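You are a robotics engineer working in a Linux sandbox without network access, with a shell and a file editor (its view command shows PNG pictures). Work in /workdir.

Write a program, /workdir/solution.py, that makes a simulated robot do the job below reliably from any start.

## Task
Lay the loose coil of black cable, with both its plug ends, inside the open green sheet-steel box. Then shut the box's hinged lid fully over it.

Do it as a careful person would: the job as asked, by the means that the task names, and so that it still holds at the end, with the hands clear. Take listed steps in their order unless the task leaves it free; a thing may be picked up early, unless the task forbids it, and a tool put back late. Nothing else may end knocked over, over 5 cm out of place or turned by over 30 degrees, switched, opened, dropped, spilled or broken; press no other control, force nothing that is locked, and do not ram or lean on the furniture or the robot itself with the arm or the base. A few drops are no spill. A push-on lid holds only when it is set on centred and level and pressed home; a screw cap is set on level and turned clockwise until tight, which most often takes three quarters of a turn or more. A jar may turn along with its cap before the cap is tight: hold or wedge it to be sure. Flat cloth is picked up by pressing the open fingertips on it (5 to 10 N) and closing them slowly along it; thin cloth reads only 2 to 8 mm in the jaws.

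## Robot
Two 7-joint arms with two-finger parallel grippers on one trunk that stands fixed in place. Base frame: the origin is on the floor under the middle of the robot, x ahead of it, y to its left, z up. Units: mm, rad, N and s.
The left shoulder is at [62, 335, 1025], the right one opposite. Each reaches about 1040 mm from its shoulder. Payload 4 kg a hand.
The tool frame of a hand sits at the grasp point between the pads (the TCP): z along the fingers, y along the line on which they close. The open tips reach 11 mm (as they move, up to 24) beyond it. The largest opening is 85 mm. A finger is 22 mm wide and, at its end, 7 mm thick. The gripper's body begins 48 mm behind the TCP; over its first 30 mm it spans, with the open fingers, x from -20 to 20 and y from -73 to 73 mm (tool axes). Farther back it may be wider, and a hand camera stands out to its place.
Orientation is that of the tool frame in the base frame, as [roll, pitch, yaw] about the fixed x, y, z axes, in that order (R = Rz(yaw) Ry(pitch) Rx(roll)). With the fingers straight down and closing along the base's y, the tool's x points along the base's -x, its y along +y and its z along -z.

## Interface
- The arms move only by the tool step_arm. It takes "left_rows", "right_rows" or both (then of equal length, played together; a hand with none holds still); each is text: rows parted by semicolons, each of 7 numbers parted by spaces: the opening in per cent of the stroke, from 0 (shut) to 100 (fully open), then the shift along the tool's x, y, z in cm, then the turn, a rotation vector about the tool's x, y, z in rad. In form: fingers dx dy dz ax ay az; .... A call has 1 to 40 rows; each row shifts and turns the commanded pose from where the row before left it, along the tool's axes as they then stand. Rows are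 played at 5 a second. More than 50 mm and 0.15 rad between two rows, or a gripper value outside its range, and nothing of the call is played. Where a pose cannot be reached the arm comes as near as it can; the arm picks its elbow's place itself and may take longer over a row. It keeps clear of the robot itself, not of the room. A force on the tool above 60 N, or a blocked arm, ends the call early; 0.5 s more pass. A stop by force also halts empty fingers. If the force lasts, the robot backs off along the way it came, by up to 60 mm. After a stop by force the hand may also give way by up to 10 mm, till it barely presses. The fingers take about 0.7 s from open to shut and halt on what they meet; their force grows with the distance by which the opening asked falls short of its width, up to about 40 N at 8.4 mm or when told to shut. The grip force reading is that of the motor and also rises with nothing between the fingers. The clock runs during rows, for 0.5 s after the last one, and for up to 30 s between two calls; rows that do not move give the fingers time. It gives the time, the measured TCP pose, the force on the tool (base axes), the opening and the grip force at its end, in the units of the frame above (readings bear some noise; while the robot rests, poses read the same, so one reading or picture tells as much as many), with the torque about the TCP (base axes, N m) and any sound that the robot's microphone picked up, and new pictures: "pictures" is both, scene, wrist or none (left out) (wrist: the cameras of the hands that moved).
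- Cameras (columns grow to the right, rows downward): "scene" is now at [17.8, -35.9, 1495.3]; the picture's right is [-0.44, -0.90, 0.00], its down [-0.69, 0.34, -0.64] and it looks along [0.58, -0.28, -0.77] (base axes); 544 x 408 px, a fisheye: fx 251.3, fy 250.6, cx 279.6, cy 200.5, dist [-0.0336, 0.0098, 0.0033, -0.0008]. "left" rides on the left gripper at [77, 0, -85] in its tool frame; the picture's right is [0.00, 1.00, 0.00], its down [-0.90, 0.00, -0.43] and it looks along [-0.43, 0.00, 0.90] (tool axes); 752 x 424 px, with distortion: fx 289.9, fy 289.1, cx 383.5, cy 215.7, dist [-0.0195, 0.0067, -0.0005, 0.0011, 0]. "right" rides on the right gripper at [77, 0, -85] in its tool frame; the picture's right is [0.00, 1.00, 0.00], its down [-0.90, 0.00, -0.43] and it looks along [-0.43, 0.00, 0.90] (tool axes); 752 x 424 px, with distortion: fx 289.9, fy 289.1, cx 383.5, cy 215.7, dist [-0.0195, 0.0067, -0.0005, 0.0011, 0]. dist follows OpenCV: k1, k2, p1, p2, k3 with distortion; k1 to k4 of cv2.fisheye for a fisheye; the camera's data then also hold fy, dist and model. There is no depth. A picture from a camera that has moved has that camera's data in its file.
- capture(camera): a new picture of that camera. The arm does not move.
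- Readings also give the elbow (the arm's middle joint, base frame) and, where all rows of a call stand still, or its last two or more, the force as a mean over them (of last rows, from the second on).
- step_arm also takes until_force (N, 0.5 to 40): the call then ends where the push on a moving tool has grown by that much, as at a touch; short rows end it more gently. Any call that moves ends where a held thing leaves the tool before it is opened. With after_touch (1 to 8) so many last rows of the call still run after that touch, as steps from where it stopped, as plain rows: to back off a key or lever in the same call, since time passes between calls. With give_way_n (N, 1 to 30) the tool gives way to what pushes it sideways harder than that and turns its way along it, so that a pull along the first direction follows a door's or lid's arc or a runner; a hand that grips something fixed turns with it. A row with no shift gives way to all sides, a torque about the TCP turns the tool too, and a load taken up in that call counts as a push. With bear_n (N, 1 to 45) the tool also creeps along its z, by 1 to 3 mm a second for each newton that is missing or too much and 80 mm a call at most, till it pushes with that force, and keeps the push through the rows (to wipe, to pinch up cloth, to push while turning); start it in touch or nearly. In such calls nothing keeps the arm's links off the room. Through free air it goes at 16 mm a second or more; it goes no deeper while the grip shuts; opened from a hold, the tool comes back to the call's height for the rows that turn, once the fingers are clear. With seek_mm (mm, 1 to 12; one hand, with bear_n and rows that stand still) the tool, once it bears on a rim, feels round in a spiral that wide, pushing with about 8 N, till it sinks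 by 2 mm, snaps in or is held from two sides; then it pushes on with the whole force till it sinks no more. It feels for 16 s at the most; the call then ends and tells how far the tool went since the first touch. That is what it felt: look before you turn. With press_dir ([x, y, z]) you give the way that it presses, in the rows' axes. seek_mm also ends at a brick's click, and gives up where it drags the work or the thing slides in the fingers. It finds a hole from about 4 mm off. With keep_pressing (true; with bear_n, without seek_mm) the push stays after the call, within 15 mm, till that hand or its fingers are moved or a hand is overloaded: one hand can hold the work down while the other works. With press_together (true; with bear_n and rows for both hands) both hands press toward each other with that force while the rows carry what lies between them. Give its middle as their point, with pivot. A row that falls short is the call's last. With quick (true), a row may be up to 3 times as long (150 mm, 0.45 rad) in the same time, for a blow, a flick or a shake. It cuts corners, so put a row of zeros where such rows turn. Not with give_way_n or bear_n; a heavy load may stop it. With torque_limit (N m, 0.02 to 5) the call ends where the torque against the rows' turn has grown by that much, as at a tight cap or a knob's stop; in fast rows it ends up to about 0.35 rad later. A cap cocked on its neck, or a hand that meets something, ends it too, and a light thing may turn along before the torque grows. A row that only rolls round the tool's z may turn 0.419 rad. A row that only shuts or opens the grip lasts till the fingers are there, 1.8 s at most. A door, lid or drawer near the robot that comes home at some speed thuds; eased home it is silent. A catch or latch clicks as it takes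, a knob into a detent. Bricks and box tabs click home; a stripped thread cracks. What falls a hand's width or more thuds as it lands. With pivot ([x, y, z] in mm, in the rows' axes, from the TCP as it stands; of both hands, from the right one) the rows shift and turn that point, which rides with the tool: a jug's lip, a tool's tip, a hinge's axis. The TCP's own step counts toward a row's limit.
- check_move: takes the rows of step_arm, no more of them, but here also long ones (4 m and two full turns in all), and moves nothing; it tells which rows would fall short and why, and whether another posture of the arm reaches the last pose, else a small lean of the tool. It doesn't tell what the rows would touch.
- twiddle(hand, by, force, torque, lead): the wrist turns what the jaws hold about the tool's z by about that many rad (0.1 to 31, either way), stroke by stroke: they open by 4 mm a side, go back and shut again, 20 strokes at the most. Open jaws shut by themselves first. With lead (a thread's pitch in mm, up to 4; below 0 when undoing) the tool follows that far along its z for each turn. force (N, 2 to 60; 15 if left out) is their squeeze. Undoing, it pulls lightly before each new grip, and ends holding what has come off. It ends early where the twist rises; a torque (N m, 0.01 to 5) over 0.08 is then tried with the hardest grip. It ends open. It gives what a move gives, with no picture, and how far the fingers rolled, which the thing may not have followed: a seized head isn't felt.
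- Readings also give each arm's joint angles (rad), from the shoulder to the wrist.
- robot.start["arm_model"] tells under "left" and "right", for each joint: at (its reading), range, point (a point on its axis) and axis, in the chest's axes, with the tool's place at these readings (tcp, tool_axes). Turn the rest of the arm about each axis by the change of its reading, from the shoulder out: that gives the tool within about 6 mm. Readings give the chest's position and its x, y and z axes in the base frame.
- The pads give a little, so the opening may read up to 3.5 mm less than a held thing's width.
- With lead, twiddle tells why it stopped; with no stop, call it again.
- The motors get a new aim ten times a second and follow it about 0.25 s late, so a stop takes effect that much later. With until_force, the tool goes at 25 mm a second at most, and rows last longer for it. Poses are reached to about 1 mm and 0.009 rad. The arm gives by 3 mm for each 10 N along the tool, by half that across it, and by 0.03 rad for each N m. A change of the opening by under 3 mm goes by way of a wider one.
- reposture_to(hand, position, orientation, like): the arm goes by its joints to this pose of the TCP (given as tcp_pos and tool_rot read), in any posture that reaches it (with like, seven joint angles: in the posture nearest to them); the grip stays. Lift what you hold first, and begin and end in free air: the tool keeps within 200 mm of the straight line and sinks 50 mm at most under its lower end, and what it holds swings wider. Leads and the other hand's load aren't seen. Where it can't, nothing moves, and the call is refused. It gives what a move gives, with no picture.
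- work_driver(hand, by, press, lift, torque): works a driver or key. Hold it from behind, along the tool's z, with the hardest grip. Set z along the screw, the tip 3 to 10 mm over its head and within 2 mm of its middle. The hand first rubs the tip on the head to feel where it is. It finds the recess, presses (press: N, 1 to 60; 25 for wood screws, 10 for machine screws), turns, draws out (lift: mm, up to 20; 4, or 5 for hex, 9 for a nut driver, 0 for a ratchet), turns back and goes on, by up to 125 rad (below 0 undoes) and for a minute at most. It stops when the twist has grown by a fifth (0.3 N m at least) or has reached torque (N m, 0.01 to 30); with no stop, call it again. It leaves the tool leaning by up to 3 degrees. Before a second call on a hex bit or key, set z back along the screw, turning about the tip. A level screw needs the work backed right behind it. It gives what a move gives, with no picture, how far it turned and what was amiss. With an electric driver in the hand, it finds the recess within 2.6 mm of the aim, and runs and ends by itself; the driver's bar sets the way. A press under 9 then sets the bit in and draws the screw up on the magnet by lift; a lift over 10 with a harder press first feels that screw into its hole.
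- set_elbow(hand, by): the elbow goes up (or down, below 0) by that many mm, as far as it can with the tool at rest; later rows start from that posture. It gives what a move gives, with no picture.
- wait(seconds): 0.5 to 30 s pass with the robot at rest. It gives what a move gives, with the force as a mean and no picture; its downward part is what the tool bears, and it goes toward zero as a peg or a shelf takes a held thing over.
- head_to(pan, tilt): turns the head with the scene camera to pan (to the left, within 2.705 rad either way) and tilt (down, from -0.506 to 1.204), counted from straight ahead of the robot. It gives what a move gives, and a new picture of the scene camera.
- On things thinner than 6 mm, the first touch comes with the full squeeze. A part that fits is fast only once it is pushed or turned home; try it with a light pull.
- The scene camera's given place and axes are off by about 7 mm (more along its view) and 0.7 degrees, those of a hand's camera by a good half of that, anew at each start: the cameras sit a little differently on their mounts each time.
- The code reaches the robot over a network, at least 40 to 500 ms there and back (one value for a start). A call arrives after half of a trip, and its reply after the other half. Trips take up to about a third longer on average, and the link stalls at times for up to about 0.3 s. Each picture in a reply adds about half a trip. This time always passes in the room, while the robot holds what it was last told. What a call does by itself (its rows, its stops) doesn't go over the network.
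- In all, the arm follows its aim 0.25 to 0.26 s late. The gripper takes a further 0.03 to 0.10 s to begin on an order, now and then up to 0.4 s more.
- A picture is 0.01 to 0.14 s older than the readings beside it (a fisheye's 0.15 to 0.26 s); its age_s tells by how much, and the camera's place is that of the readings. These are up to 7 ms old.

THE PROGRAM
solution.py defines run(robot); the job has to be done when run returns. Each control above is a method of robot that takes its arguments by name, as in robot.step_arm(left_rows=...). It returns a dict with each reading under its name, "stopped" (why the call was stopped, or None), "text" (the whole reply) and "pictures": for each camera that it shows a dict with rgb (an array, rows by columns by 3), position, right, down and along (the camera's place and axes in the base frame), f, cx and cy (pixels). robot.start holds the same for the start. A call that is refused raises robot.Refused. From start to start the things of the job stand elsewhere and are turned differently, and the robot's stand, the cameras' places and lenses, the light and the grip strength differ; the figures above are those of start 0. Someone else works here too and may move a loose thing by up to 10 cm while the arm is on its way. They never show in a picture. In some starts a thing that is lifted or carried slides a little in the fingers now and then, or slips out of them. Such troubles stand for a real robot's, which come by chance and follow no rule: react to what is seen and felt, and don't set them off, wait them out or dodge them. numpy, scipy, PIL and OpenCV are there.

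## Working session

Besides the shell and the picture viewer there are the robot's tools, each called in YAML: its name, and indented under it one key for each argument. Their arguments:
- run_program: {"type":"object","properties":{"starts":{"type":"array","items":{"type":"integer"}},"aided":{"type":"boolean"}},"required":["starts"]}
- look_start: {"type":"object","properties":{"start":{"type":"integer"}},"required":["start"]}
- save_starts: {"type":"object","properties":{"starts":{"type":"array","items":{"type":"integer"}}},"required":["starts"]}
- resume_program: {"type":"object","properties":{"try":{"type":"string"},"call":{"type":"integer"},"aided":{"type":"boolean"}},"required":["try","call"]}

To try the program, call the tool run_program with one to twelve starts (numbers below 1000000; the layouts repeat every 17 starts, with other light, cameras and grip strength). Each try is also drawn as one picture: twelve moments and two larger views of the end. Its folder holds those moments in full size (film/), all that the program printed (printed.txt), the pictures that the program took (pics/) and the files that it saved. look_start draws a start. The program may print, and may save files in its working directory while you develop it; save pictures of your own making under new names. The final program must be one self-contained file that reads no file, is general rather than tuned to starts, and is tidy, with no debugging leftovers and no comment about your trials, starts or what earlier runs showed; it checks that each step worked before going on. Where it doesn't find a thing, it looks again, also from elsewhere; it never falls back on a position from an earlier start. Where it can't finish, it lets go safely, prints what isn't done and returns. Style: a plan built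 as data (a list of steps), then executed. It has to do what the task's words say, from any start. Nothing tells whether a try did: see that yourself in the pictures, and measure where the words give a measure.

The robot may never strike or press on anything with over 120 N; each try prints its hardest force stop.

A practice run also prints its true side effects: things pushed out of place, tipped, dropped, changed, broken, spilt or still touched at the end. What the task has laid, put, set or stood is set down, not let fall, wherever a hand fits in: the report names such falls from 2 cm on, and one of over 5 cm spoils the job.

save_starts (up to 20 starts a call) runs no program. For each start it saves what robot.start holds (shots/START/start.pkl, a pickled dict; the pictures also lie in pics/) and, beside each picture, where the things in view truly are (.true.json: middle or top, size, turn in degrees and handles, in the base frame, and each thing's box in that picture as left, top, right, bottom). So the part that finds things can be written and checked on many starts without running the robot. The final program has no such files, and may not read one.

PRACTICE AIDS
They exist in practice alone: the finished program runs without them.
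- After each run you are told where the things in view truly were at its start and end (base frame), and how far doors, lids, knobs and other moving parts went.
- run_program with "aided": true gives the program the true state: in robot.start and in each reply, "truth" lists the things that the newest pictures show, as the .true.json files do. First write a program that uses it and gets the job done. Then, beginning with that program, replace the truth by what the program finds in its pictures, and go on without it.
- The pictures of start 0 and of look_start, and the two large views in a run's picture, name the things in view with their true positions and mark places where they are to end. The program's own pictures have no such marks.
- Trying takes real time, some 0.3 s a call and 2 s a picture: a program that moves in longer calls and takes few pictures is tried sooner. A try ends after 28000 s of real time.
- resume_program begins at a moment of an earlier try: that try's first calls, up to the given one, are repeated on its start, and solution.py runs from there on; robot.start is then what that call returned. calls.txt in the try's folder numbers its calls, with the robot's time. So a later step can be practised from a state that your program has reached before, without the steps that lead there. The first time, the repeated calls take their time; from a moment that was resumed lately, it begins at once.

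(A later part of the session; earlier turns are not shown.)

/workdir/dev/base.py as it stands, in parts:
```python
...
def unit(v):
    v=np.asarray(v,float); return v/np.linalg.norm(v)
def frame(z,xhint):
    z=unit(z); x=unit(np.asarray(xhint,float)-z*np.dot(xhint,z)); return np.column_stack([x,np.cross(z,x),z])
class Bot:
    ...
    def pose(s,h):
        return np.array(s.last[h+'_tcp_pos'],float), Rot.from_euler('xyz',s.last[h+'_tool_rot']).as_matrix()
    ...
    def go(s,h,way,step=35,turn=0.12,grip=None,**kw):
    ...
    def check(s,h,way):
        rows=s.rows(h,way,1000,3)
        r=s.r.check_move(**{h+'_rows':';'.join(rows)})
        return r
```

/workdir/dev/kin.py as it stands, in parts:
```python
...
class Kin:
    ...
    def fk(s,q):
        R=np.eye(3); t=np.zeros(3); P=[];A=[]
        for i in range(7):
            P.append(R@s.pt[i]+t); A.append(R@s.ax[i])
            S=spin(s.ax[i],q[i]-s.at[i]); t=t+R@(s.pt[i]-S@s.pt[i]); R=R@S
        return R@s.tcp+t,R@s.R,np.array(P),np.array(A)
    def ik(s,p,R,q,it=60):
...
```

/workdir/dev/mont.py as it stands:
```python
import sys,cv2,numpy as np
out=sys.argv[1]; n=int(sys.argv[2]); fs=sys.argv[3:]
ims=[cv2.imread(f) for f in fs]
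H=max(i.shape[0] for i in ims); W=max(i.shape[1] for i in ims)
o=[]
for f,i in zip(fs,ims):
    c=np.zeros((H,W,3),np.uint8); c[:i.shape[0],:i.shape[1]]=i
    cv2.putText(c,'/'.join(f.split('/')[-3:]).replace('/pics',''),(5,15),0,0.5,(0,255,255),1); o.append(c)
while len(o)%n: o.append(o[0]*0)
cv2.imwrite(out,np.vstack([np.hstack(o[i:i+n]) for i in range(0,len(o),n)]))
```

View /workdir/runs/003_start0/film.png

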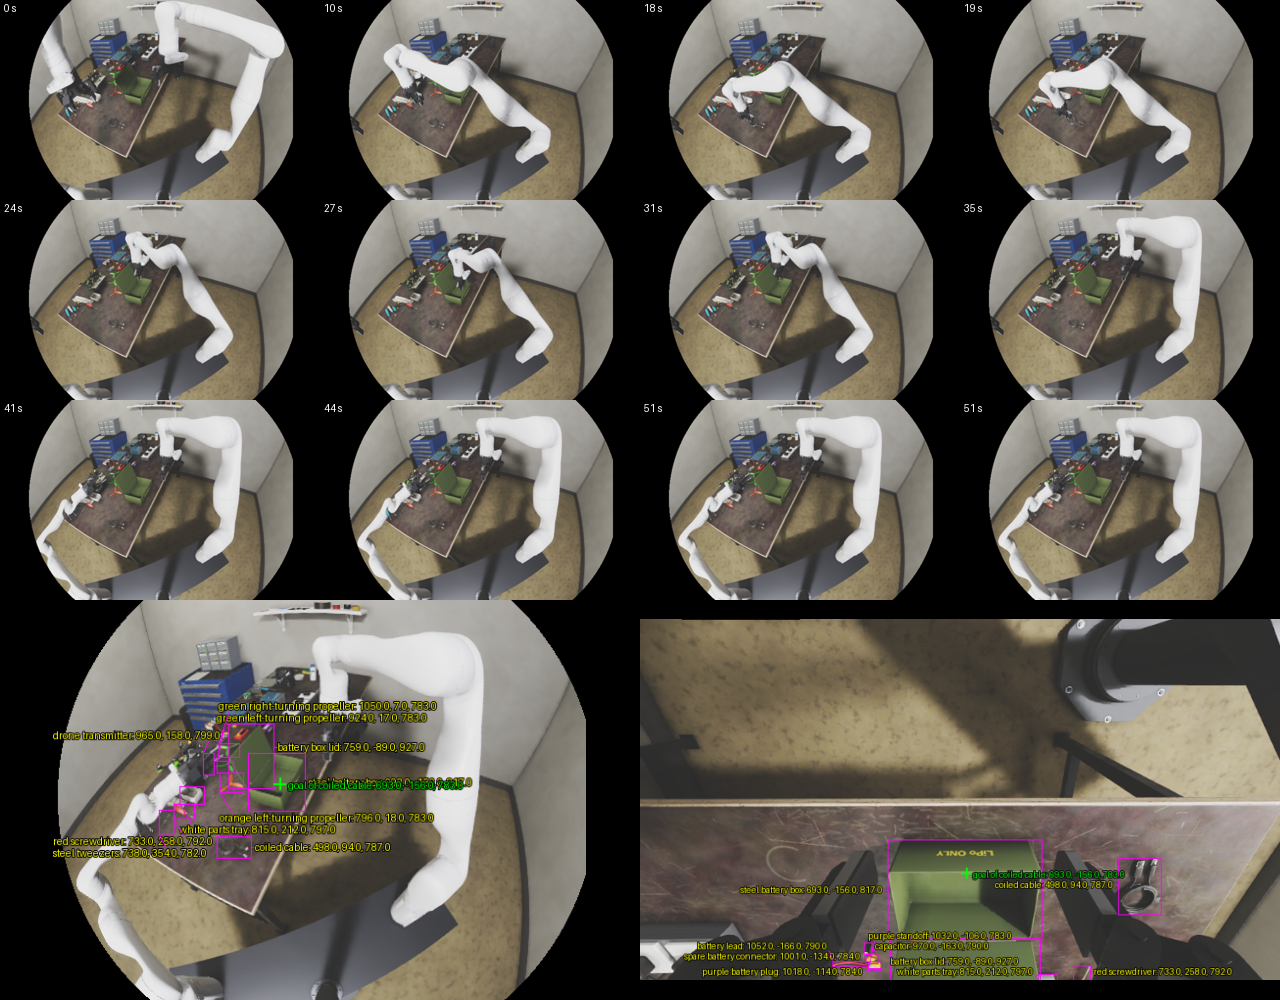

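```bash
cd /workdir; P=runs/003_start0/pics; python3 dev/mont.py /tmp/a.png 2 $P/003_right.png $P/004_right.png $P/007_right.png $P/008_right.png $P/010_right.png $P/012_right.png $P/014_right.png $P/015_right.png
```

```text
(no output)
```

View /tmp/a.png

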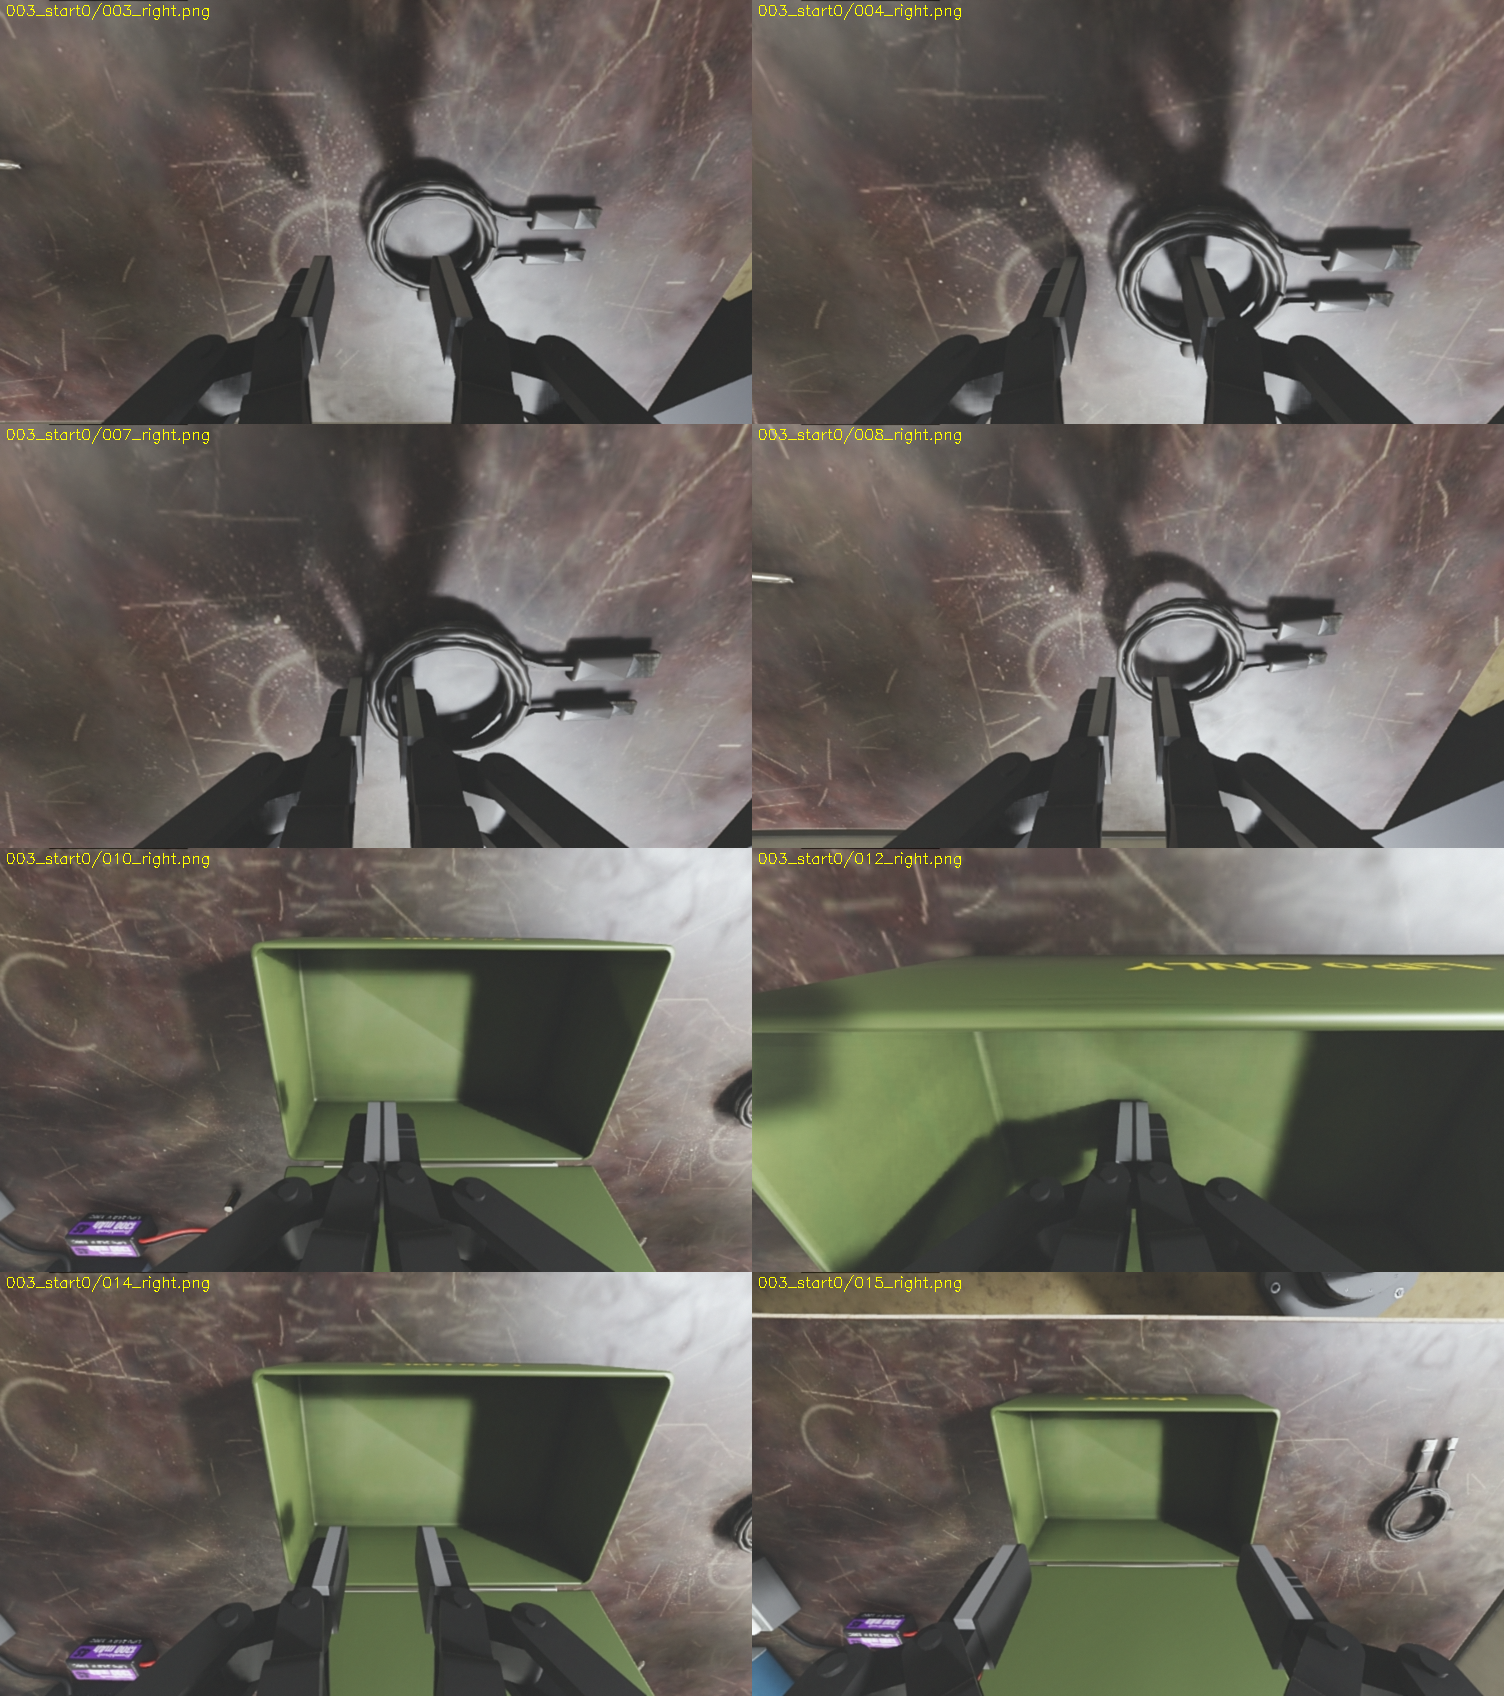

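```bash
cd /workdir; cat > dev/explore3.py <<'E'
def cabt(r):
    for t in r.get('truth',[]):
        if t['name']=='coiled cable': return t
def tr(b,r):
    t=cabt(r)
    if t: print('      cable',t['centre'],t['yaw'],t['tilt'],t['foot_top_z'])
def still(b,h,g,n=4,**kw):
    b.grip[h]=g
    b.last=r=b.r.step_arm(**{h+'_rows':';'.join(['%g 0 0 0 0 0 0'%g]*n)},**kw)
    print('still',h,r[h+'_tcp_pos'],'w',r[h+'_width'],'g',r[h+'_grasp_force'],'F',r[h+'_wrist_force'],r[h+'_moment'],r['stopped'],r['t'],[l for l in r['text'].split('\n') if 'sound' in l or 'hear' in l]); tr(b,r); return r
def run(robot):
    b=Bot(robot); T=b.truth; Z=np.array([0,0,1.])
    D=frame(-Z,[-1,0,0])
    def Y(deg): return Rot.from_euler('z',deg,degrees=True).as_matrix()@D
    b.go('right',[([350,-350,1200],D)])
    t=T['coiled cable']
    for mode in ['pinch','across','pinch']:
        print('=====',mode)
        cab=np.array(t['centre']); a=np.radians(t['yaw']); e=np.array([np.cos(a),np.sin(a),0])
        yaw=(t['yaw']+(90 if mode=='pinch' else 0))%180
        g=cab-(46 if mode=='pinch' else 19)*e; g[2]=780
        p,R=b.pose('left')
        b.go('left',[(np.r_[g[:2],max(p[2],900)],Y(yaw)),(g+Z*40,Y(yaw))],grip=45 if mode=='pinch' else 100)
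        r=b.go('left',[(g+Z*5,Y(yaw))],step=5,until_force=3)
        p,R=b.pose('left')
        b.go('left',[(np.r_[g[:2],p[2]+(2.5 if mode=='pinch' else 6)],Y(yaw))])
        still(b,'left',0,6,pictures='wrist')
        p,R=b.pose('left')
        for dz in (10,25,45):
            r=b.go('left',[(p+Z*dz,Y(yaw))],step=10,pictures='wrist'); tr(b,r)
        for k in range(2): still(b,'left',0,15,pictures='wrist')
        r=b.go('left',[(p+Z*45+[0,60,0],Y(yaw+30)),(p+Z*45,Y(yaw))],pictures='wrist'); tr(b,r)
        r=b.go('left',[(p,Y(yaw))],step=10,until_force=3)
        still(b,'left',45 if mode=='pinch' else 100,5)
        r=b.go('left',[(p+Z*80,Y(yaw))],pictures='wrist'); tr(b,r); t=cabt(r)
E
cat dev/base.py dev/explore3.py > solution.py
```

```text
(no output)
```

run_program:
  starts: [0,1]
  aided: true

```text
start 0: the program ran to its end; ended at 88 s after 40 calls; force stops 0; side effects: none; picture: runs/004_start0/film.png
truly, at the start (base frame, mm): coiled cable middle [500.0, 92.0, 787.0], turned -135.0 degrees; steel battery box top [693.0, -156.0, 783.0], turned -45.0 degrees; battery box lid middle [759.0, -89.0, 927.0], turned to 105.0 degrees (shut 0.0, open 105.0)
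truly, at the end (base frame, mm): coiled cable middle [448.0, 20.0, 787.0], turned -132.0 degrees; steel battery box top [693.0, -156.0, 783.0], turned -45.0 degrees; battery box lid middle [759.0, -89.0, 927.0], turned to 105.0 degrees (shut 0.0, open 105.0); steel battery box middle [693.0, -156.0, 817.0], turned -45.0 degrees; orange left-turning propeller middle [796.0, 18.0, 783.0], turned -126.0 degrees; red screwdriver middle [733.0, 258.0, 792.0], turned -140.0 degrees; white parts tray middle [815.0, 212.0, 797.0], turned 137.0 degrees; steel tweezers middle [738.0, 354.0, 782.0], turned 141.0 degrees
truly, parts that move: battery box lid turns from 0 (shut) to 105 (open) degrees: 105 at the start, 105 to 105 on the way, 105 at the end
 [0.01, -0.01, -0.02] None 59.3 []
      cable [450.0, 21.0, 787.0] -131.0 0 [780.0, 794.0]
left at [458.6  30.4 877.6] err 1.6 0.005 q [0.489, 0.63, -0.248, 1.571, 0.178, 0.96, 1.545] F [0.5, -0.4, -1.1] w 85.2 t 60.5
      cable [450.0, 21.0, 787.0] -131.0 0 [780.0, 794.0]
===== pinch
left at [481.8  55.5 820. ] err 1.6 0.006 q [0.667, 0.707, 0.152, 1.625, -0.14, 0.817, 0.26] F [0.4, 0.4, -0.1] w 38.8 t 64.6
STOP stopped in row 6 (left hand): the force on the tool changed by as much as was asked; the commanded pose now lies on the row's line, as far along as the tool got
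left at [480.4  54.8 802.8] err 17.8 0.006 q [0.672, 0.738, 0.15, 1.628, -0.138, 0.791, 0.253] F [0.1, 0.0, 0.1] w 38.8 t 66.3
left at [480.1  56.1 804.7] err 0.7 0.007 q [0.672, 0.73, 0.15, 1.642, -0.136, 0.777, 0.255] F [-0.2, -0.4, 1.0] w 38.8 t 67.1
still left [480.1, 56.2, 804.7] w 14.3 g 39.7 F [0.3, 0.6, 0.9] [0.01, -0.01, -0.01] None 69.3 []
      cable [448.0, 20.0, 787.0] -132.0 0 [780.0, 794.0]
left at [480.2  55.9 815.1] err 0.5 0.005 q [0.674, 0.714, 0.154, 1.628, -0.131, 0.808, 0.25] F [-1.1, 0.9, -0.5] w 14.3 t 70.2
      cable [448.0, 19.0, 797.0] -132.0 1 [790.0, 805.0]
left at [479.8  56.6 829.9] err 0.5 0.002 q [0.668, 0.689, 0.15, 1.62, -0.131, 0.843, 0.253] F [-0.8, -0.2, 0.2] w 14.3 t 71.5
      cable [447.0, 20.0, 812.0] -132.0 0 [805.0, 819.0]
left at [480.3  56.3 849.2] err 0.5 0.004 q [0.668, 0.66, 0.152, 1.599, -0.124, 0.892, 0.246] F [-0.1, 0.1, 0.0] w 14.3 t 72.5
      cable [448.0, 19.0, 832.0] -132.0 0 [825.0, 839.0]
still left [480.4, 56.3, 848.8] w 14.3 g 39.8 F [0.0, -0.1, 0.0] [-0.02, 0.0, 0.0] None 76.2 []
      cable [448.0, 19.0, 831.0] -132.0 0 [824.0, 839.0]
still left [480.4, 56.3, 848.8] w 14.3 g 40.1 F [0.6, 0.1, -0.1] [0.02, -0.03, -0.01] None 79.9 []
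      cable [448.0, 19.0, 831.0] -132.0 0 [824.0, 839.0]
left at [479.7  55.4 849.8] err 0.9 0.008 q [0.672, 0.658, 0.145, 1.6, -0.105, 0.888, 0.218] F [0.8, -0.4, -0.7] w 14.3 t 82.5
      cable [448.0, 18.0, 832.0] -132.0 1 [824.0, 839.0]
left at [479.7  56.6 805. ] err 0.6 0.003 q [0.665, 0.728, 0.145, 1.642, -0.14, 0.78, 0.26] F [-0.1, -0.2, 0.0] w 14.3 t 85.0
still left [479.7, 56.7, 805.2] w 38.0 g 0.1 F [-0.6, 0.4, -0.2] [-0.03, 0.01, -0.04] None 86.8 []
      cable [448.0, 20.0, 787.0] -132.0 0 [780.0, 794.0]
left at [480.9  56.  885. ] err 0.9 0.006 q [0.67, 0.613, 0.157, 1.55, -0.11, 0.991, 0.236] F [-0.4, -0.9, 0.0] w 38.0 t 88.0
      cable [448.0, 20.0, 787.0] -132.0 0 [780.0, 794.0]

start 1: the program ran to its end; ended at 91 s after 40 calls; force stops 0; side effects: none; picture: runs/004_start1/film.png
truly, at the start (base frame, mm): coiled cable middle [514.0, 169.0, 787.0], turned -92.0 degrees; steel battery box top [658.0, -120.0, 783.0], turned -45.0 degrees; battery box lid middle [724.0, -54.0, 927.0], turned to 105.0 degrees (shut 0.0, open 105.0); steel battery box middle [658.0, -120.0, 817.0], turned -45.0 degrees
truly, at the end (base frame, mm): coiled cable middle [426.0, 58.0, 787.0], turned -75.0 degrees; steel battery box top [658.0, -120.0, 783.0], turned -45.0 degrees; battery box lid middle [724.0, -54.0, 927.0], turned to 105.0 degrees (shut 0.0, open 105.0); steel battery box middle [658.0, -120.0, 817.0], turned -45.0 degrees; orange left-turning propeller middle [761.0, 54.0, 783.0], turned -126.0 degrees; red screwdriver middle [698.0, 293.0, 792.0], turned -140.0 degrees; white parts tray middle [779.0, 247.0, 797.0], turned 137.0 degrees; steel tweezers middle [702.0, 389.0, 782.0], turned 141.0 degrees
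truly, parts that move: battery box lid turns from 0 (shut) to 105 (open) degrees: 105 at the start, 105 to 105 on the way, 105 at the end
2] None 62.0 []
      cable [425.0, 59.0, 787.0] -76.0 180 [780.0, 794.0]
left at [517.7 213.8 883.9] err 1.6 0.003 q [0.312, 0.552, 0.105, 1.667, -0.072, 0.925, 0.831] F [0.2, 0.0, -0.1] w 85.1 t 63.3
      cable [425.0, 59.0, 787.0] -76.0 180 [780.0, 794.0]
===== pinch
left at [415.2 103.9 818.5] err 2.0 0.002 q [0.33, 0.609, -0.333, 1.901, 0.298, 0.679, 2.054] F [0.4, -0.4, -1.0] w 38.9 t 67.8
STOP stopped in row 5 (left hand): the force on the tool changed by as much as was asked; the commanded pose now lies on the row's line, as far along as the tool got
left at [414.2 102.5 802.6] err 17.6 0.002 q [0.346, 0.639, -0.319, 1.915, 0.318, 0.635, 2.032] F [0.2, 0.5, 0.1] w 38.7 t 69.5
left at [414.4 103.7 804.7] err 0.7 0.004 q [0.34, 0.634, -0.323, 1.916, 0.318, 0.637, 2.035] F [1.1, -0.6, 0.1] w 38.2 t 70.4
still left [414.4, 103.7, 804.8] w 14.6 g 23.1 F [0.5, -0.2, 0.0] [0.0, 0.03, 0.0] None 72.6 []
      cable [427.0, 56.0, 787.0] -75.0 180 [780.0, 794.0]
left at [413.7 103.9 815.1] err 0.8 0.009 q [0.34, 0.614, -0.33, 1.904, 0.314, 0.674, 2.042] F [-0.9, 0.2, -1.2] w 14.6 t 73.5
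      cable [426.0, 56.0, 797.0] -76.0 179 [789.0, 805.0]
left at [414.3 103.7 829. ] err 0.8 0.003 q [0.319, 0.588, -0.349, 1.892, 0.295, 0.709, 2.054] F [-0.1, 0.9, 0.1] w 14.6 t 74.5
      cable [427.0, 56.0, 811.0] -75.0 180 [804.0, 819.0]
left at [414.5 103.8 851.1] err 1.3 0.003 q [0.304, 0.55, -0.372, 1.871, 0.276, 0.77, 2.072] F [-0.3, 0.3, -0.6] w 14.6 t 75.8
      cable [427.0, 56.0, 833.0] -75.0 180 [826.0, 840.0]
still left [414.3, 103.7, 850.7] w 14.6 g 23.0 F [0.6, 0.8, -0.1] [0.03, -0.01, 0.0] None 79.5 []
      cable [426.0, 56.0, 833.0] -75.0 180 [825.0, 840.0]
still left [414.3, 103.7, 850.7] w 14.6 g 23.1 F [0.0, 0.9, 0.3] [0.02, -0.02, -0.04] None 83.2 []
      cable [426.0, 56.0, 833.0] -75.0 180 [825.0, 840.0]
left at [414.9 102.3 849. ] err 1.7 0.008 q [0.314, 0.557, -0.365, 1.864, 0.278, 0.775, 2.07] F [-0.8, -0.1, -0.3] w 14.6 t 85.9
      cable [427.0, 55.0, 831.0] -76.0 179 [823.0, 838.0]
left at [413.6 105.3 805. ] err 1.8 0.007 q [0.33, 0.635, -0.332, 1.916, 0.321, 0.642, 2.032] F [0.5, 0.4, -1.4] w 14.6 t 88.3
still left [413.4, 105.2, 805.0] w 38.5 g 0.1 F [0.1, -0.1, 0.2] [-0.02, -0.01, 0.0] None 90.1 []
      cable [426.0, 58.0, 787.0] -75.0 180 [780.0, 794.0]
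left at [415.2 103.4 885.3] err 1.0 0.007 q [0.269, 0.496, -0.415, 1.829, 0.251, 0.864, 2.096] F [0.0, -0.5, 0.3] w 38.5 t 91.3
      cable [426.0, 58.0, 787.0] -75.0 180 [780.0, 794.0]
```

```bash
cd /workdir; for s in 0 1; do echo START $s; sed -e 's/q \[[^]]*\]//' -e 's/; the commanded.*//' runs/004_start$s/printed.txt | cut -c1-200| head -56; done
```

```text
START 0
right at [ 350.1 -350.4 1199.1] err 1.0 0.005  F [0.2, 0.8, -0.3] w 85.1 t 1.4
===== pinch
left at [532.7 124.3 819.5] err 0.6 0.002  F [-0.2, -0.7, -0.5] w 38.3 t 8.2
STOP stopped in row 6 (left hand): the force on the tool changed by as much as was asked
left at [531.8 124.1 802.5] err 17.5 0.001  F [-0.7, 0.3, 1.3] w 38.3 t 9.9
left at [533.5 124.6 804.7] err 1.0 0.002  F [-0.5, 0.0, 0.0] w 38.3 t 10.7
still left [533.4, 124.6, 804.6] w 0.0 g 32.2 F [-0.5, -1.2, -0.3] [-0.01, 0.01, 0.01] None 12.9 []
      cable [446.0, 15.0, 787.0] -134.0 0 [780.0, 794.0]
left at [533.5 124.6 815.2] err 0.6 0.002  F [-0.6, 0.8, 0.7] w 0.0 t 13.8
      cable [446.0, 15.0, 787.0] -134.0 0 [780.0, 794.0]
left at [533.3 124.7 829.6] err 0.1 0.003  F [0.1, 0.7, -0.2] w 0.0 t 14.9
      cable [446.0, 15.0, 787.0] -134.0 0 [780.0, 794.0]
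left at [533.3 124.8 849.5] err 0.2 0.003  F [-0.2, 0.2, 0.4] w 0.0 t 16.1
      cable [446.0, 15.0, 787.0] -134.0 0 [780.0, 794.0]
still left [533.3, 124.7, 849.1] w 0.0 g 32.2 F [0.7, -0.1, 0.2] [-0.04, -0.03, 0.01] None 19.8 []
      cable [446.0, 15.0, 787.0] -134.0 0 [780.0, 794.0]
still left [533.3, 124.7, 849.1] w 0.0 g 32.0 F [-0.1, -0.2, -1.8] [0.01, -0.01, -0.04] None 23.5 []
      cable [446.0, 15.0, 787.0] -134.0 0 [780.0, 794.0]
left at [534.6 124.1 850.2] err 1.4 0.009  F [-0.3, -0.4, -0.4] w 0.0 t 26.2
      cable [446.0, 15.0, 787.0] -134.0 0 [780.0, 794.0]
left at [532.6 125.6 804.1] err 1.4 0.006  F [-0.3, -0.4, 0.0] w 0.0 t 28.7
still left [532.4, 125.7, 804.0] w 38.1 g 0.1 F [-0.2, 0.7, 0.5] [-0.02, 0.04, -0.02] None 31.1 []
      cable [446.0, 15.0, 787.0] -134.0 0 [780.0, 794.0]
left at [533.4 124.7 885.7] err 1.1 0.006  F [-0.6, -0.9, -0.3] w 38.1 t 32.3
      cable [446.0, 15.0, 787.0] -134.0 0 [780.0, 794.0]
===== across
left at [459.6  28.4 819.9] err 0.5 0.009  F [0.5, -1.7, -0.3] w 85.1 t 36.1
STOP stopped in row 7 (left hand): the force on the tool changed by as much as was asked
left at [459.1  28.2 791. ] err 6.0 0.004  F [0.6, -0.5, 1.5] w 85.1 t 38.3
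left at [459.6  29.1 796.3] err 0.9 0.007  F [0.2, 0.1, -0.8] w 85.1 t 39.1
still left [459.3, 29.3, 796.7] w 69.7 g 39.0 F [-0.3, 0.3, 0.1] [0.03, 0.02, 0.02] None 41.3 []
      cable [447.0, 16.0, 787.0] -134.0 0 [780.0, 794.0]
left at [458.8  29.6 806.3] err 0.7 0.005  F [-0.6, 0.1, -0.2] w 69.7 t 42.1
      cable [447.0, 16.0, 797.0] -133.0 0 [790.0, 804.0]
left at [459.3  28.8 822.1] err 0.6 0.007  F [-0.2, -0.2, -0.3] w 69.7 t 43.2
      cable [447.0, 16.0, 813.0] -134.0 0 [805.0, 820.0]
left at [459.4  29.5 842. ] err 0.4 0.006  F [-1.2, 0.1, -0.1] w 69.7 t 44.3
      cable [447.0, 16.0, 832.0] -133.0 0 [825.0, 839.0]
still left [459.6, 29.2, 841.8] w 69.7 g 39.6 F [0.8, -0.6, -0.3] [-0.01, 0.02, 0.01] None 47.9 []
      cable [447.0, 16.0, 832.0] -133.0 0 [825.0, 839.0]
still left [459.6, 29.2, 841.8] w 69.7 g 39.2 F [-0.6, -0.1, -0.5] [0.03, 0.03, -0.02] None 51.6 []
      cable [447.0, 16.0, 832.0] -133.0 0 [825.0, 839.0]
STOP stopped in row 7 (left hand): the held thing left the tool
left at [458.5  82.2 841.5] err 52.9 0.461  F [-0.4, -0.1, 0.1] w 0.0 t 53.6
      cable [449.0, 28.0, 787.0] -127.0 0 [780.0, 794.0]
STOP stopped in row 7 (left hand): the force on the tool changed by as much as was asked
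left at [460.3  37.  804. ] err 10.7 0.065  F [0.1, -0.3, 0.7] w 0.0 t 57.1
still left [459.8, 37.8, 802.8] w 85.2 g 0.0 F [0.1, 0.0, -0.2] [0.01, -0.01, -0.02] None 59.3 []
      cable [450.0, 21.0, 787.0] -131.0 0 [780.0, 794.0]
left at [458.6  30.4 877.6] err 1.6 0.005  F [0.5, -0.4, -1.1] w 85.2 t 60.5
      cable [450.0, 21.0, 787.0] -131.0 0 [780.0, 794.0]
===== pinch
left at [481.8  55.5 820. ] err 1.6 0.006  F [0.4, 0.4, -0.1] w 38.8 t 64.6
STOP stopped in row 6 (left hand): the force on the tool changed by as much as was asked
left at [480.4  54.8 802.8] err 17.8 0.006  F [0.1, 0.0, 0.1] w 38.8 t 66.3
left at [480.1  56.1 804.7] err 0.7 0.007  F [-0.2, -0.4, 1.0] w 38.8 t 67.1
START 1
right at [ 349.6 -351.2 1199.1] err 1.6 0.005  F [-0.8, 0.5, 0.0] w 85.4 t 2.8
===== pinch
left at [517.4 216.5 819.6] err 2.4 0.002  F [-0.4, -0.5, 1.0] w 38.7 t 10.8
STOP stopped in row 5 (left hand): the force on the tool changed by as much as was asked
left at [514.  214.8 802.7] err 17.8 0.0  F [-0.2, 0.5, 1.4] w 38.7 t 12.5
left at [516.  215.  804.6] err 0.7 0.003  F [0.3, -0.7, 0.1] w 38.7 t 13.3
still left [516.0, 214.9, 804.6] w 14.2 g 22.8 F [-0.1, -0.6, -0.3] [0.02, 0.02, -0.01] None 15.5 []
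      cable [514.0, 166.0, 787.0] -91.0 0 [780.0, 794.0]
left at [515.3 213.8 814.8] err 1.3 0.003  F [0.2, 0.2, 0.2] w 14.2 t 16.4
      cable [514.0, 165.0, 797.0] -91.0 0 [790.0, 804.0]
left at [516.7 215.5 829.2] err 1.0 0.002  F [1.2, 0.7, -0.1] w 14.2 t 17.5
      cable [515.0, 167.0, 811.0] -91.0 0 [804.0, 819.0]
left at [516.6 215.8 849.4] err 1.1 0.007  F [0.3, -0.1, -0.5] w 14.2 t 18.8
      cable [515.0, 167.0, 832.0] -91.0 0 [824.0, 839.0]
still left [516.5, 215.7, 849.4] w 14.2 g 22.7 F [-0.3, -0.2, -0.2] [0.02, 0.03, 0.02] None 22.4 []
      cable [515.0, 167.0, 832.0] -91.0 0 [824.0, 839.0]
still left [516.5, 215.7, 849.4] w 14.2 g 23.3 F [-0.9, 0.4, -0.3] [-0.02, 0.01, 0.0] None 26.1 []
      cable [515.0, 167.0, 832.0] -91.0 0 [824.0, 839.0]
STOP stopped in row 10 (left hand): the held thing left the tool
left at [516.4 236.4 851.2] err 21.6 0.204  F [0.3, -0.5, -0.5] w 0.0 t 28.7
      cable [531.0, 212.0, 787.0] -65.0 0 [780.0, 794.0]
STOP stopped in row 6 (left hand): the force on the tool changed by as much as was asked
left at [515.5 217.8 811.9] err 7.9 0.024  F [-0.5, 0.1, 0.7] w 0.0 t 31.5
still left [515.6, 218.1, 811.9] w 38.9 g 0.1 F [0.3, 0.2, 0.2] [-0.01, 0.02, 0.03] None 33.5 []
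      cable [528.0, 202.0, 788.0] -57.0 1 [779.0, 796.0]
left at [515.3 214.8 884.5] err 0.7 0.006  F [1.1, 0.0, -1.3] w 38.9 t 34.8
      cable [528.0, 198.0, 860.0] -58.0 1 [852.0, 868.0]
===== across
left at [519.3 215.1 818.4] err 2.3 0.007  F [0.4, -0.3, -0.1] w 84.9 t 37.9
STOP stopped in row 7 (left hand): the force on the tool changed by as much as was asked
left at [516.9 212.4 790.9] err 6.2 0.005  F [-0.4, -0.1, 1.9] w 84.9 t 40.0
left at [517.8 215.4 796.6] err 1.3 0.004  F [-0.2, -0.2, -0.4] w 84.9 t 40.8
still left [518.9, 212.8, 803.9] w 0.0 g 18.9 F [-1.9, -1.7, 13.1] [0.05, 0.14, 0.04] None 43.8 []
      cable [425.0, 59.0, 787.0] -76.0 180 [780.0, 794.0]
left at [518.4 213.5 807.2] err 6.8 0.007  F [-0.2, 0.3, 0.0] w 0.0 t 44.8
      cable [425.0, 59.0, 787.0] -76.0 180 [780.0, 794.0]
left at [517.9 213.3 829. ] err 1.1 0.006  F [-1.4, 0.1, -0.2] w 0.0 t 46.1
      cable [425.0, 59.0, 787.0] -76.0 180 [780.0, 794.0]
left at [519.5 214.2 849.1] err 1.5 0.006  F [0.1, 0.5, -0.4] w 0.0 t 47.1
      cable [425.0, 59.0, 787.0] -76.0 180 [780.0, 794.0]
still left [519.3, 214.1, 848.7] w 0.0 g 18.8 F [-0.4, 0.9, -0.6] [0.02, -0.02, 0.0] None 50.8 []
      cable [425.0, 59.0, 787.0] -76.0 180 [780.0, 794.0]
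still left [519.3, 214.1, 848.7] w 0.0 g 18.6 F [0.8, -0.8, 0.3] [-0.01, 0.01, -0.03] None 54.5 []
      cable [425.0, 59.0, 787.0] -76.0 180 [780.0, 794.0]
left at [519.5 211.9 848.8] err 1.1 0.01  F [1.4, -0.6, 0.0] w 0.0 t 57.2
      cable [425.0, 59.0, 787.0] -76.0 180 [780.0, 794.0]
left at [518.3 214.  803.8] err 1.3 0.004  F [0.4, -1.1, 0.3] w 0.0 t 59.6
still left [518.7, 213.9, 803.2] w 85.1 g 0.1 F [-0.3, 0.4, -0.2] [0.01, 0.04, -0.02] None 62.0 []
      cable [425.0, 59.0, 787.0] -76.0 180 [780.0, 794.0]
left at [517.7 213.8 883.9] err 1.6 0.003  F [0.2, 0.0, -0.1] w 85.1 t 63.3
      cable [425.0, 59.0, 787.0] -76.0 180 [780.0, 794.0]
===== pinch
left at [415.2 103.9 818.5] err 2.0 0.002  F [0.4, -0.4, -1.0] w 38.9 t 67.8
STOP stopped in row 5 (left hand): the force on the tool changed by as much as was asked
left at [414.2 102.5 802.6] err 17.6 0.002  F [0.2, 0.5, 0.1] w 38.7 t 69.5
left at [414.4 103.7 804.7] err 0.7 0.004  F [1.1, -0.6, 0.1] w 38.2 t 70.4
```

```bash
cd /workdir; cat > dev/explore4.py <<'E'
def tr(b,r):
    for t in r.get('truth',[]):
        if t['name'] in('battery box lid','steel battery box') and 'centre' in t: print('   ',{k:v for k,v in t.items() if k in('name','centre','yaw','tilt','now','top','size','foot_top_z','handles')})
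    for l in r['text'].split('\n'):
        if ':' not in l or not(l.startswith(('left','right','chest','head','t:'))): print('    TEXT',l)
def still(b,h,g,n=4,**kw):
    b.grip[h]=g
    b.last=r=b.r.step_arm(**{h+'_rows':';'.join(['%g 0 0 0 0 0 0'%g]*n)},**kw)
    print('still',h,r[h+'_tcp_pos'],'w',r[h+'_width'],'g',r[h+'_grasp_force'],'F',r[h+'_wrist_force'],r[h+'_moment'],r['stopped']); tr(b,r); return r
def best(k,p,R):
    rng=np.random.default_rng(0); out=[]
    for i in range(40):
        q=k.ik(p,R,rng.uniform(k.lo,k.hi)*0.7)
        if q is None: continue
        el=k.fk(q)[2][3]
        out.append((min(np.min(q-k.lo),np.min(k.hi-q),0.8)+el[2]/400-0.1*abs(q[0])-0.1*abs(q[2]),q))
    return max(out,key=lambda t:t[0])[1]
def run(robot):
    b=Bot(robot); T=b.truth
    c=np.array([t['top'] for t in robot.start['truth'] if 'top' in t][0]); u=unit([1,-1,0]); v=unit([1,1,0]); Z=np.array([0,0,1.])
    D=frame(-Z,[-1,0,0])
    b.go('right',[([400,-350,1150],D)])
    piv=np.array(T['battery box lid']['pivot'])
    def lid(deg,back=0,tilt=20):
        th=np.radians(deg); d=-v*np.cos(th)+Z*np.sin(th); n=v*np.sin(th)+Z*np.cos(th); k=np.radians(tilt)
        z=u*np.cos(k)-n*np.sin(k)
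        return piv-u*34+d*117+n*29-z*back, frame(z,n)
    k=Kin(robot.start,'left')
    p,R=lid(105,170); p=p+Z*120
    q=best(k,p,R); print(q)
    b.last=r=robot.reposture_to(hand='left',position=list(p),orientation=list(Rot.from_matrix(R).as_euler('xyz')),like=list(q)); print(r['text'])
    r=b.check('left',[lid(105,170)]+[lid(x) for x in range(105,-1,-5)]); print(r['text'])
    r=b.go('left',[lid(105,170)],grip=60,pictures='both'); tr(b,r)
    r=b.go('left',[lid(105,100)],pictures='wrist'); tr(b,r)
    r=b.go('left',[lid(105,50)],pictures='wrist'); tr(b,r)
    r=b.go('left',[lid(105,0)],step=5,until_force=5,pictures='both'); tr(b,r)
    still(b,'left',0,6,pictures='wrist')
    r=b.go('left',[lid(x) for x in range(102,79,-3)],pictures='both'); tr(b,r)
    still(b,'left',0,6)
    r=b.go('left',[lid(x) for x in range(78,44,-3)],pictures='both'); tr(b,r)
    still(b,'left',0,6)
    r=b.go('left',[lid(x) for x in range(42,11,-3)],pictures='both'); tr(b,r)
    still(b,'left',0,6)
    r=b.go('left',[lid(x) for x in range(11,-4,-1)],pictures='both',until_force=5); tr(b,r)
    still(b,'left',0,6)
    still(b,'left',40,6,pictures='both')
    r=b.go('left',[lid(0,120)],pictures='both'); tr(b,r)
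    r=b.go('left',[lid(0,0)]); tr(b,r)
    still(b,'left',0,6)
    r=b.go('left',[lid(x) for x in range(2,16,2)],pictures='both'); tr(b,r)
    still(b,'left',40,6,pictures='both')
    still(b,'left',40,6,pictures='both')
E
cat dev/base.py dev/kin.py dev/explore4.py > solution.py
```

```text
(no output)
```

run_program:
  starts: [0]
  aided: true

```text
start 0: the program ran to its end; ended at 62 s after 23 calls; force stops 0; side effects: none; picture: runs/005_start0/film.png
truly, at the start (base frame, mm): coiled cable middle [500.0, 92.0, 787.0], turned -135.0 degrees; steel battery box top [693.0, -156.0, 783.0], turned -45.0 degrees; battery box lid middle [759.0, -89.0, 927.0], turned to 105.0 degrees (shut 0.0, open 105.0)
truly, at the end (base frame, mm): coiled cable middle [500.0, 92.0, 787.0], turned -135.0 degrees; battery box lid middle [692.0, -158.0, 859.0], turned to -0.0 degrees (shut 0.0, open 105.0); steel battery box middle [694.0, -157.0, 817.0], turned -45.0 degrees; orange left-turning propeller middle [796.0, 18.0, 783.0], turned -126.0 degrees; orange right-turning propeller middle [886.0, -93.0, 783.0], turned -89.0 degrees; capacitor middle [970.0, -163.0, 790.0], turned -125.0 degrees; green left-turning propeller middle [924.0, 17.0, 783.0], turned -163.0 degrees; spare battery connector middle [1001.0, -134.0, 784.0], turned 176.0 degrees; purple battery plug middle [1018.0, -114.0, 784.0], turned 141.0 degrees; purple standoff middle [1032.0, -106.0, 783.0], turned 135.0 degrees; white parts tray middle [815.0, 212.0, 797.0], turned 137.0 degrees; battery lead middle [1052.0, -166.0, 790.0]; battery lead middle [1057.0, -161.0, 790.0]
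truly, parts that move: battery box lid turns from 0 (shut) to 105 (open) degrees: 105 at the start, 0 to 105 on the way, -0 at the end; transmitter model wheel turns from 0 (shut) to 360 (open) degrees: -0 at the start, -0 to -0 on the way, -0 at the end; roll stick turns from 0 (shut) to 22 (open) degrees: -0 at the start, -0 to -0 on the way, -0 at the end; pitch stick turns from 0 (shut) to 24 (open) degrees: -0.1 at the start, -0.1 to -0.1 on the way, -0.1 at the end
dles': [[661.0, -188.0, 886.0]], 'now': -0.0}
    {'name': 'steel battery box', 'centre': [693.0, -156.0, 817.0], 'size': [210.0, 140.0, 75.0], 'yaw': -45.0, 'tilt': 0, 'foot_top_z': [780.0, 855.0]}
left at [557.9 -84.  926.5] err 0.6 0.007 q [0.773, 0.74, 0.215, 2.166, 0.246, -1.011, -0.218] F [1.1, -0.1, -1.1] w 34.3 t 51.5
    {'name': 'battery box lid', 'centre': [691.0, -158.0, 859.0], 'handles': [[661.0, -188.0, 886.0]], 'now': -0.0}
    {'name': 'steel battery box', 'centre': [693.0, -156.0, 817.0], 'size': [210.0, 140.0, 75.0], 'yaw': -45.0, 'tilt': 0, 'foot_top_z': [780.0, 855.0]}
left at [ 637.2 -165.   884.2] err 1.5 0.009 q [0.784, 0.937, 0.199, 1.777, 0.239, -0.819, -0.272] F [-0.4, 0.0, 0.6] w 34.3 t 53.0
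    {'name': 'battery box lid', 'centre': [691.0, -158.0, 859.0], 'handles': [[661.0, -188.0, 886.0]], 'now': -0.0}
    {'name': 'steel battery box', 'centre': [693.0, -156.0, 817.0], 'size': [210.0, 140.0, 75.0], 'yaw': -45.0, 'tilt': 0, 'foot_top_z': [780.0, 855.0]}
still left [636.8, -163.5, 884.4] w 7.8 g 39.9 F [-1.2, 0.2, -0.4] [-0.17, -0.16, 0.2] None
    {'name': 'battery box lid', 'centre': [692.0, -158.0, 859.0], 'handles': [[661.0, -188.0, 886.0]], 'now': -0.0}
    {'name': 'steel battery box', 'centre': [693.0, -156.0, 817.0], 'size': [210.0, 140.0, 75.0], 'yaw': -45.0, 'tilt': 0, 'foot_top_z': [780.0, 855.0]}
left at [ 644.1 -156.8  911.6] err 1.1 0.003 q [0.616, 0.885, 0.052, 1.758, 0.417, -0.771, -0.504] F [-1.3, 0.5, -1.2] w 7.8 t 57.2
    {'name': 'battery box lid', 'centre': [694.0, -156.0, 877.0], 'handles': [[669.0, -181.0, 913.0]], 'now': 13.9}
    {'name': 'steel battery box', 'centre': [693.0, -157.0, 817.0], 'size': [210.0, 140.0, 75.0], 'yaw': -45.0, 'tilt': 0, 'foot_top_z': [780.0, 855.0]}
still left [645.0, -156.7, 912.8] w 34.5 g 0.1 F [0.2, 0.3, 0.3] [-0.02, 0.0, -0.06] None
    {'name': 'battery box lid', 'centre': [692.0, -158.0, 859.0], 'handles': [[662.0, -188.0, 886.0]], 'now': -0.0}
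    {'name': 'steel battery box', 'centre': [694.0, -157.0, 817.0], 'size': [210.0, 140.0, 75.0], 'yaw': -45.0, 'tilt': 0, 'foot_top_z': [780.0, 855.0]}
    TEXT heard: thud
still left [645.0, -156.7, 912.8] w 34.5 g 0.0 F [0.5, -0.3, -0.4] [0.0, 0.03, -0.04] None
    {'name': 'battery box lid', 'centre': [692.0, -158.0, 859.0], 'handles': [[662.0, -188.0, 886.0]], 'now': -0.0}
    {'name': 'steel battery box', 'centre': [694.0, -157.0, 817.0], 'size': [210.0, 140.0, 75.0], 'yaw': -45.0, 'tilt': 0, 'foot_top_z': [780.0, 855.0]}
```

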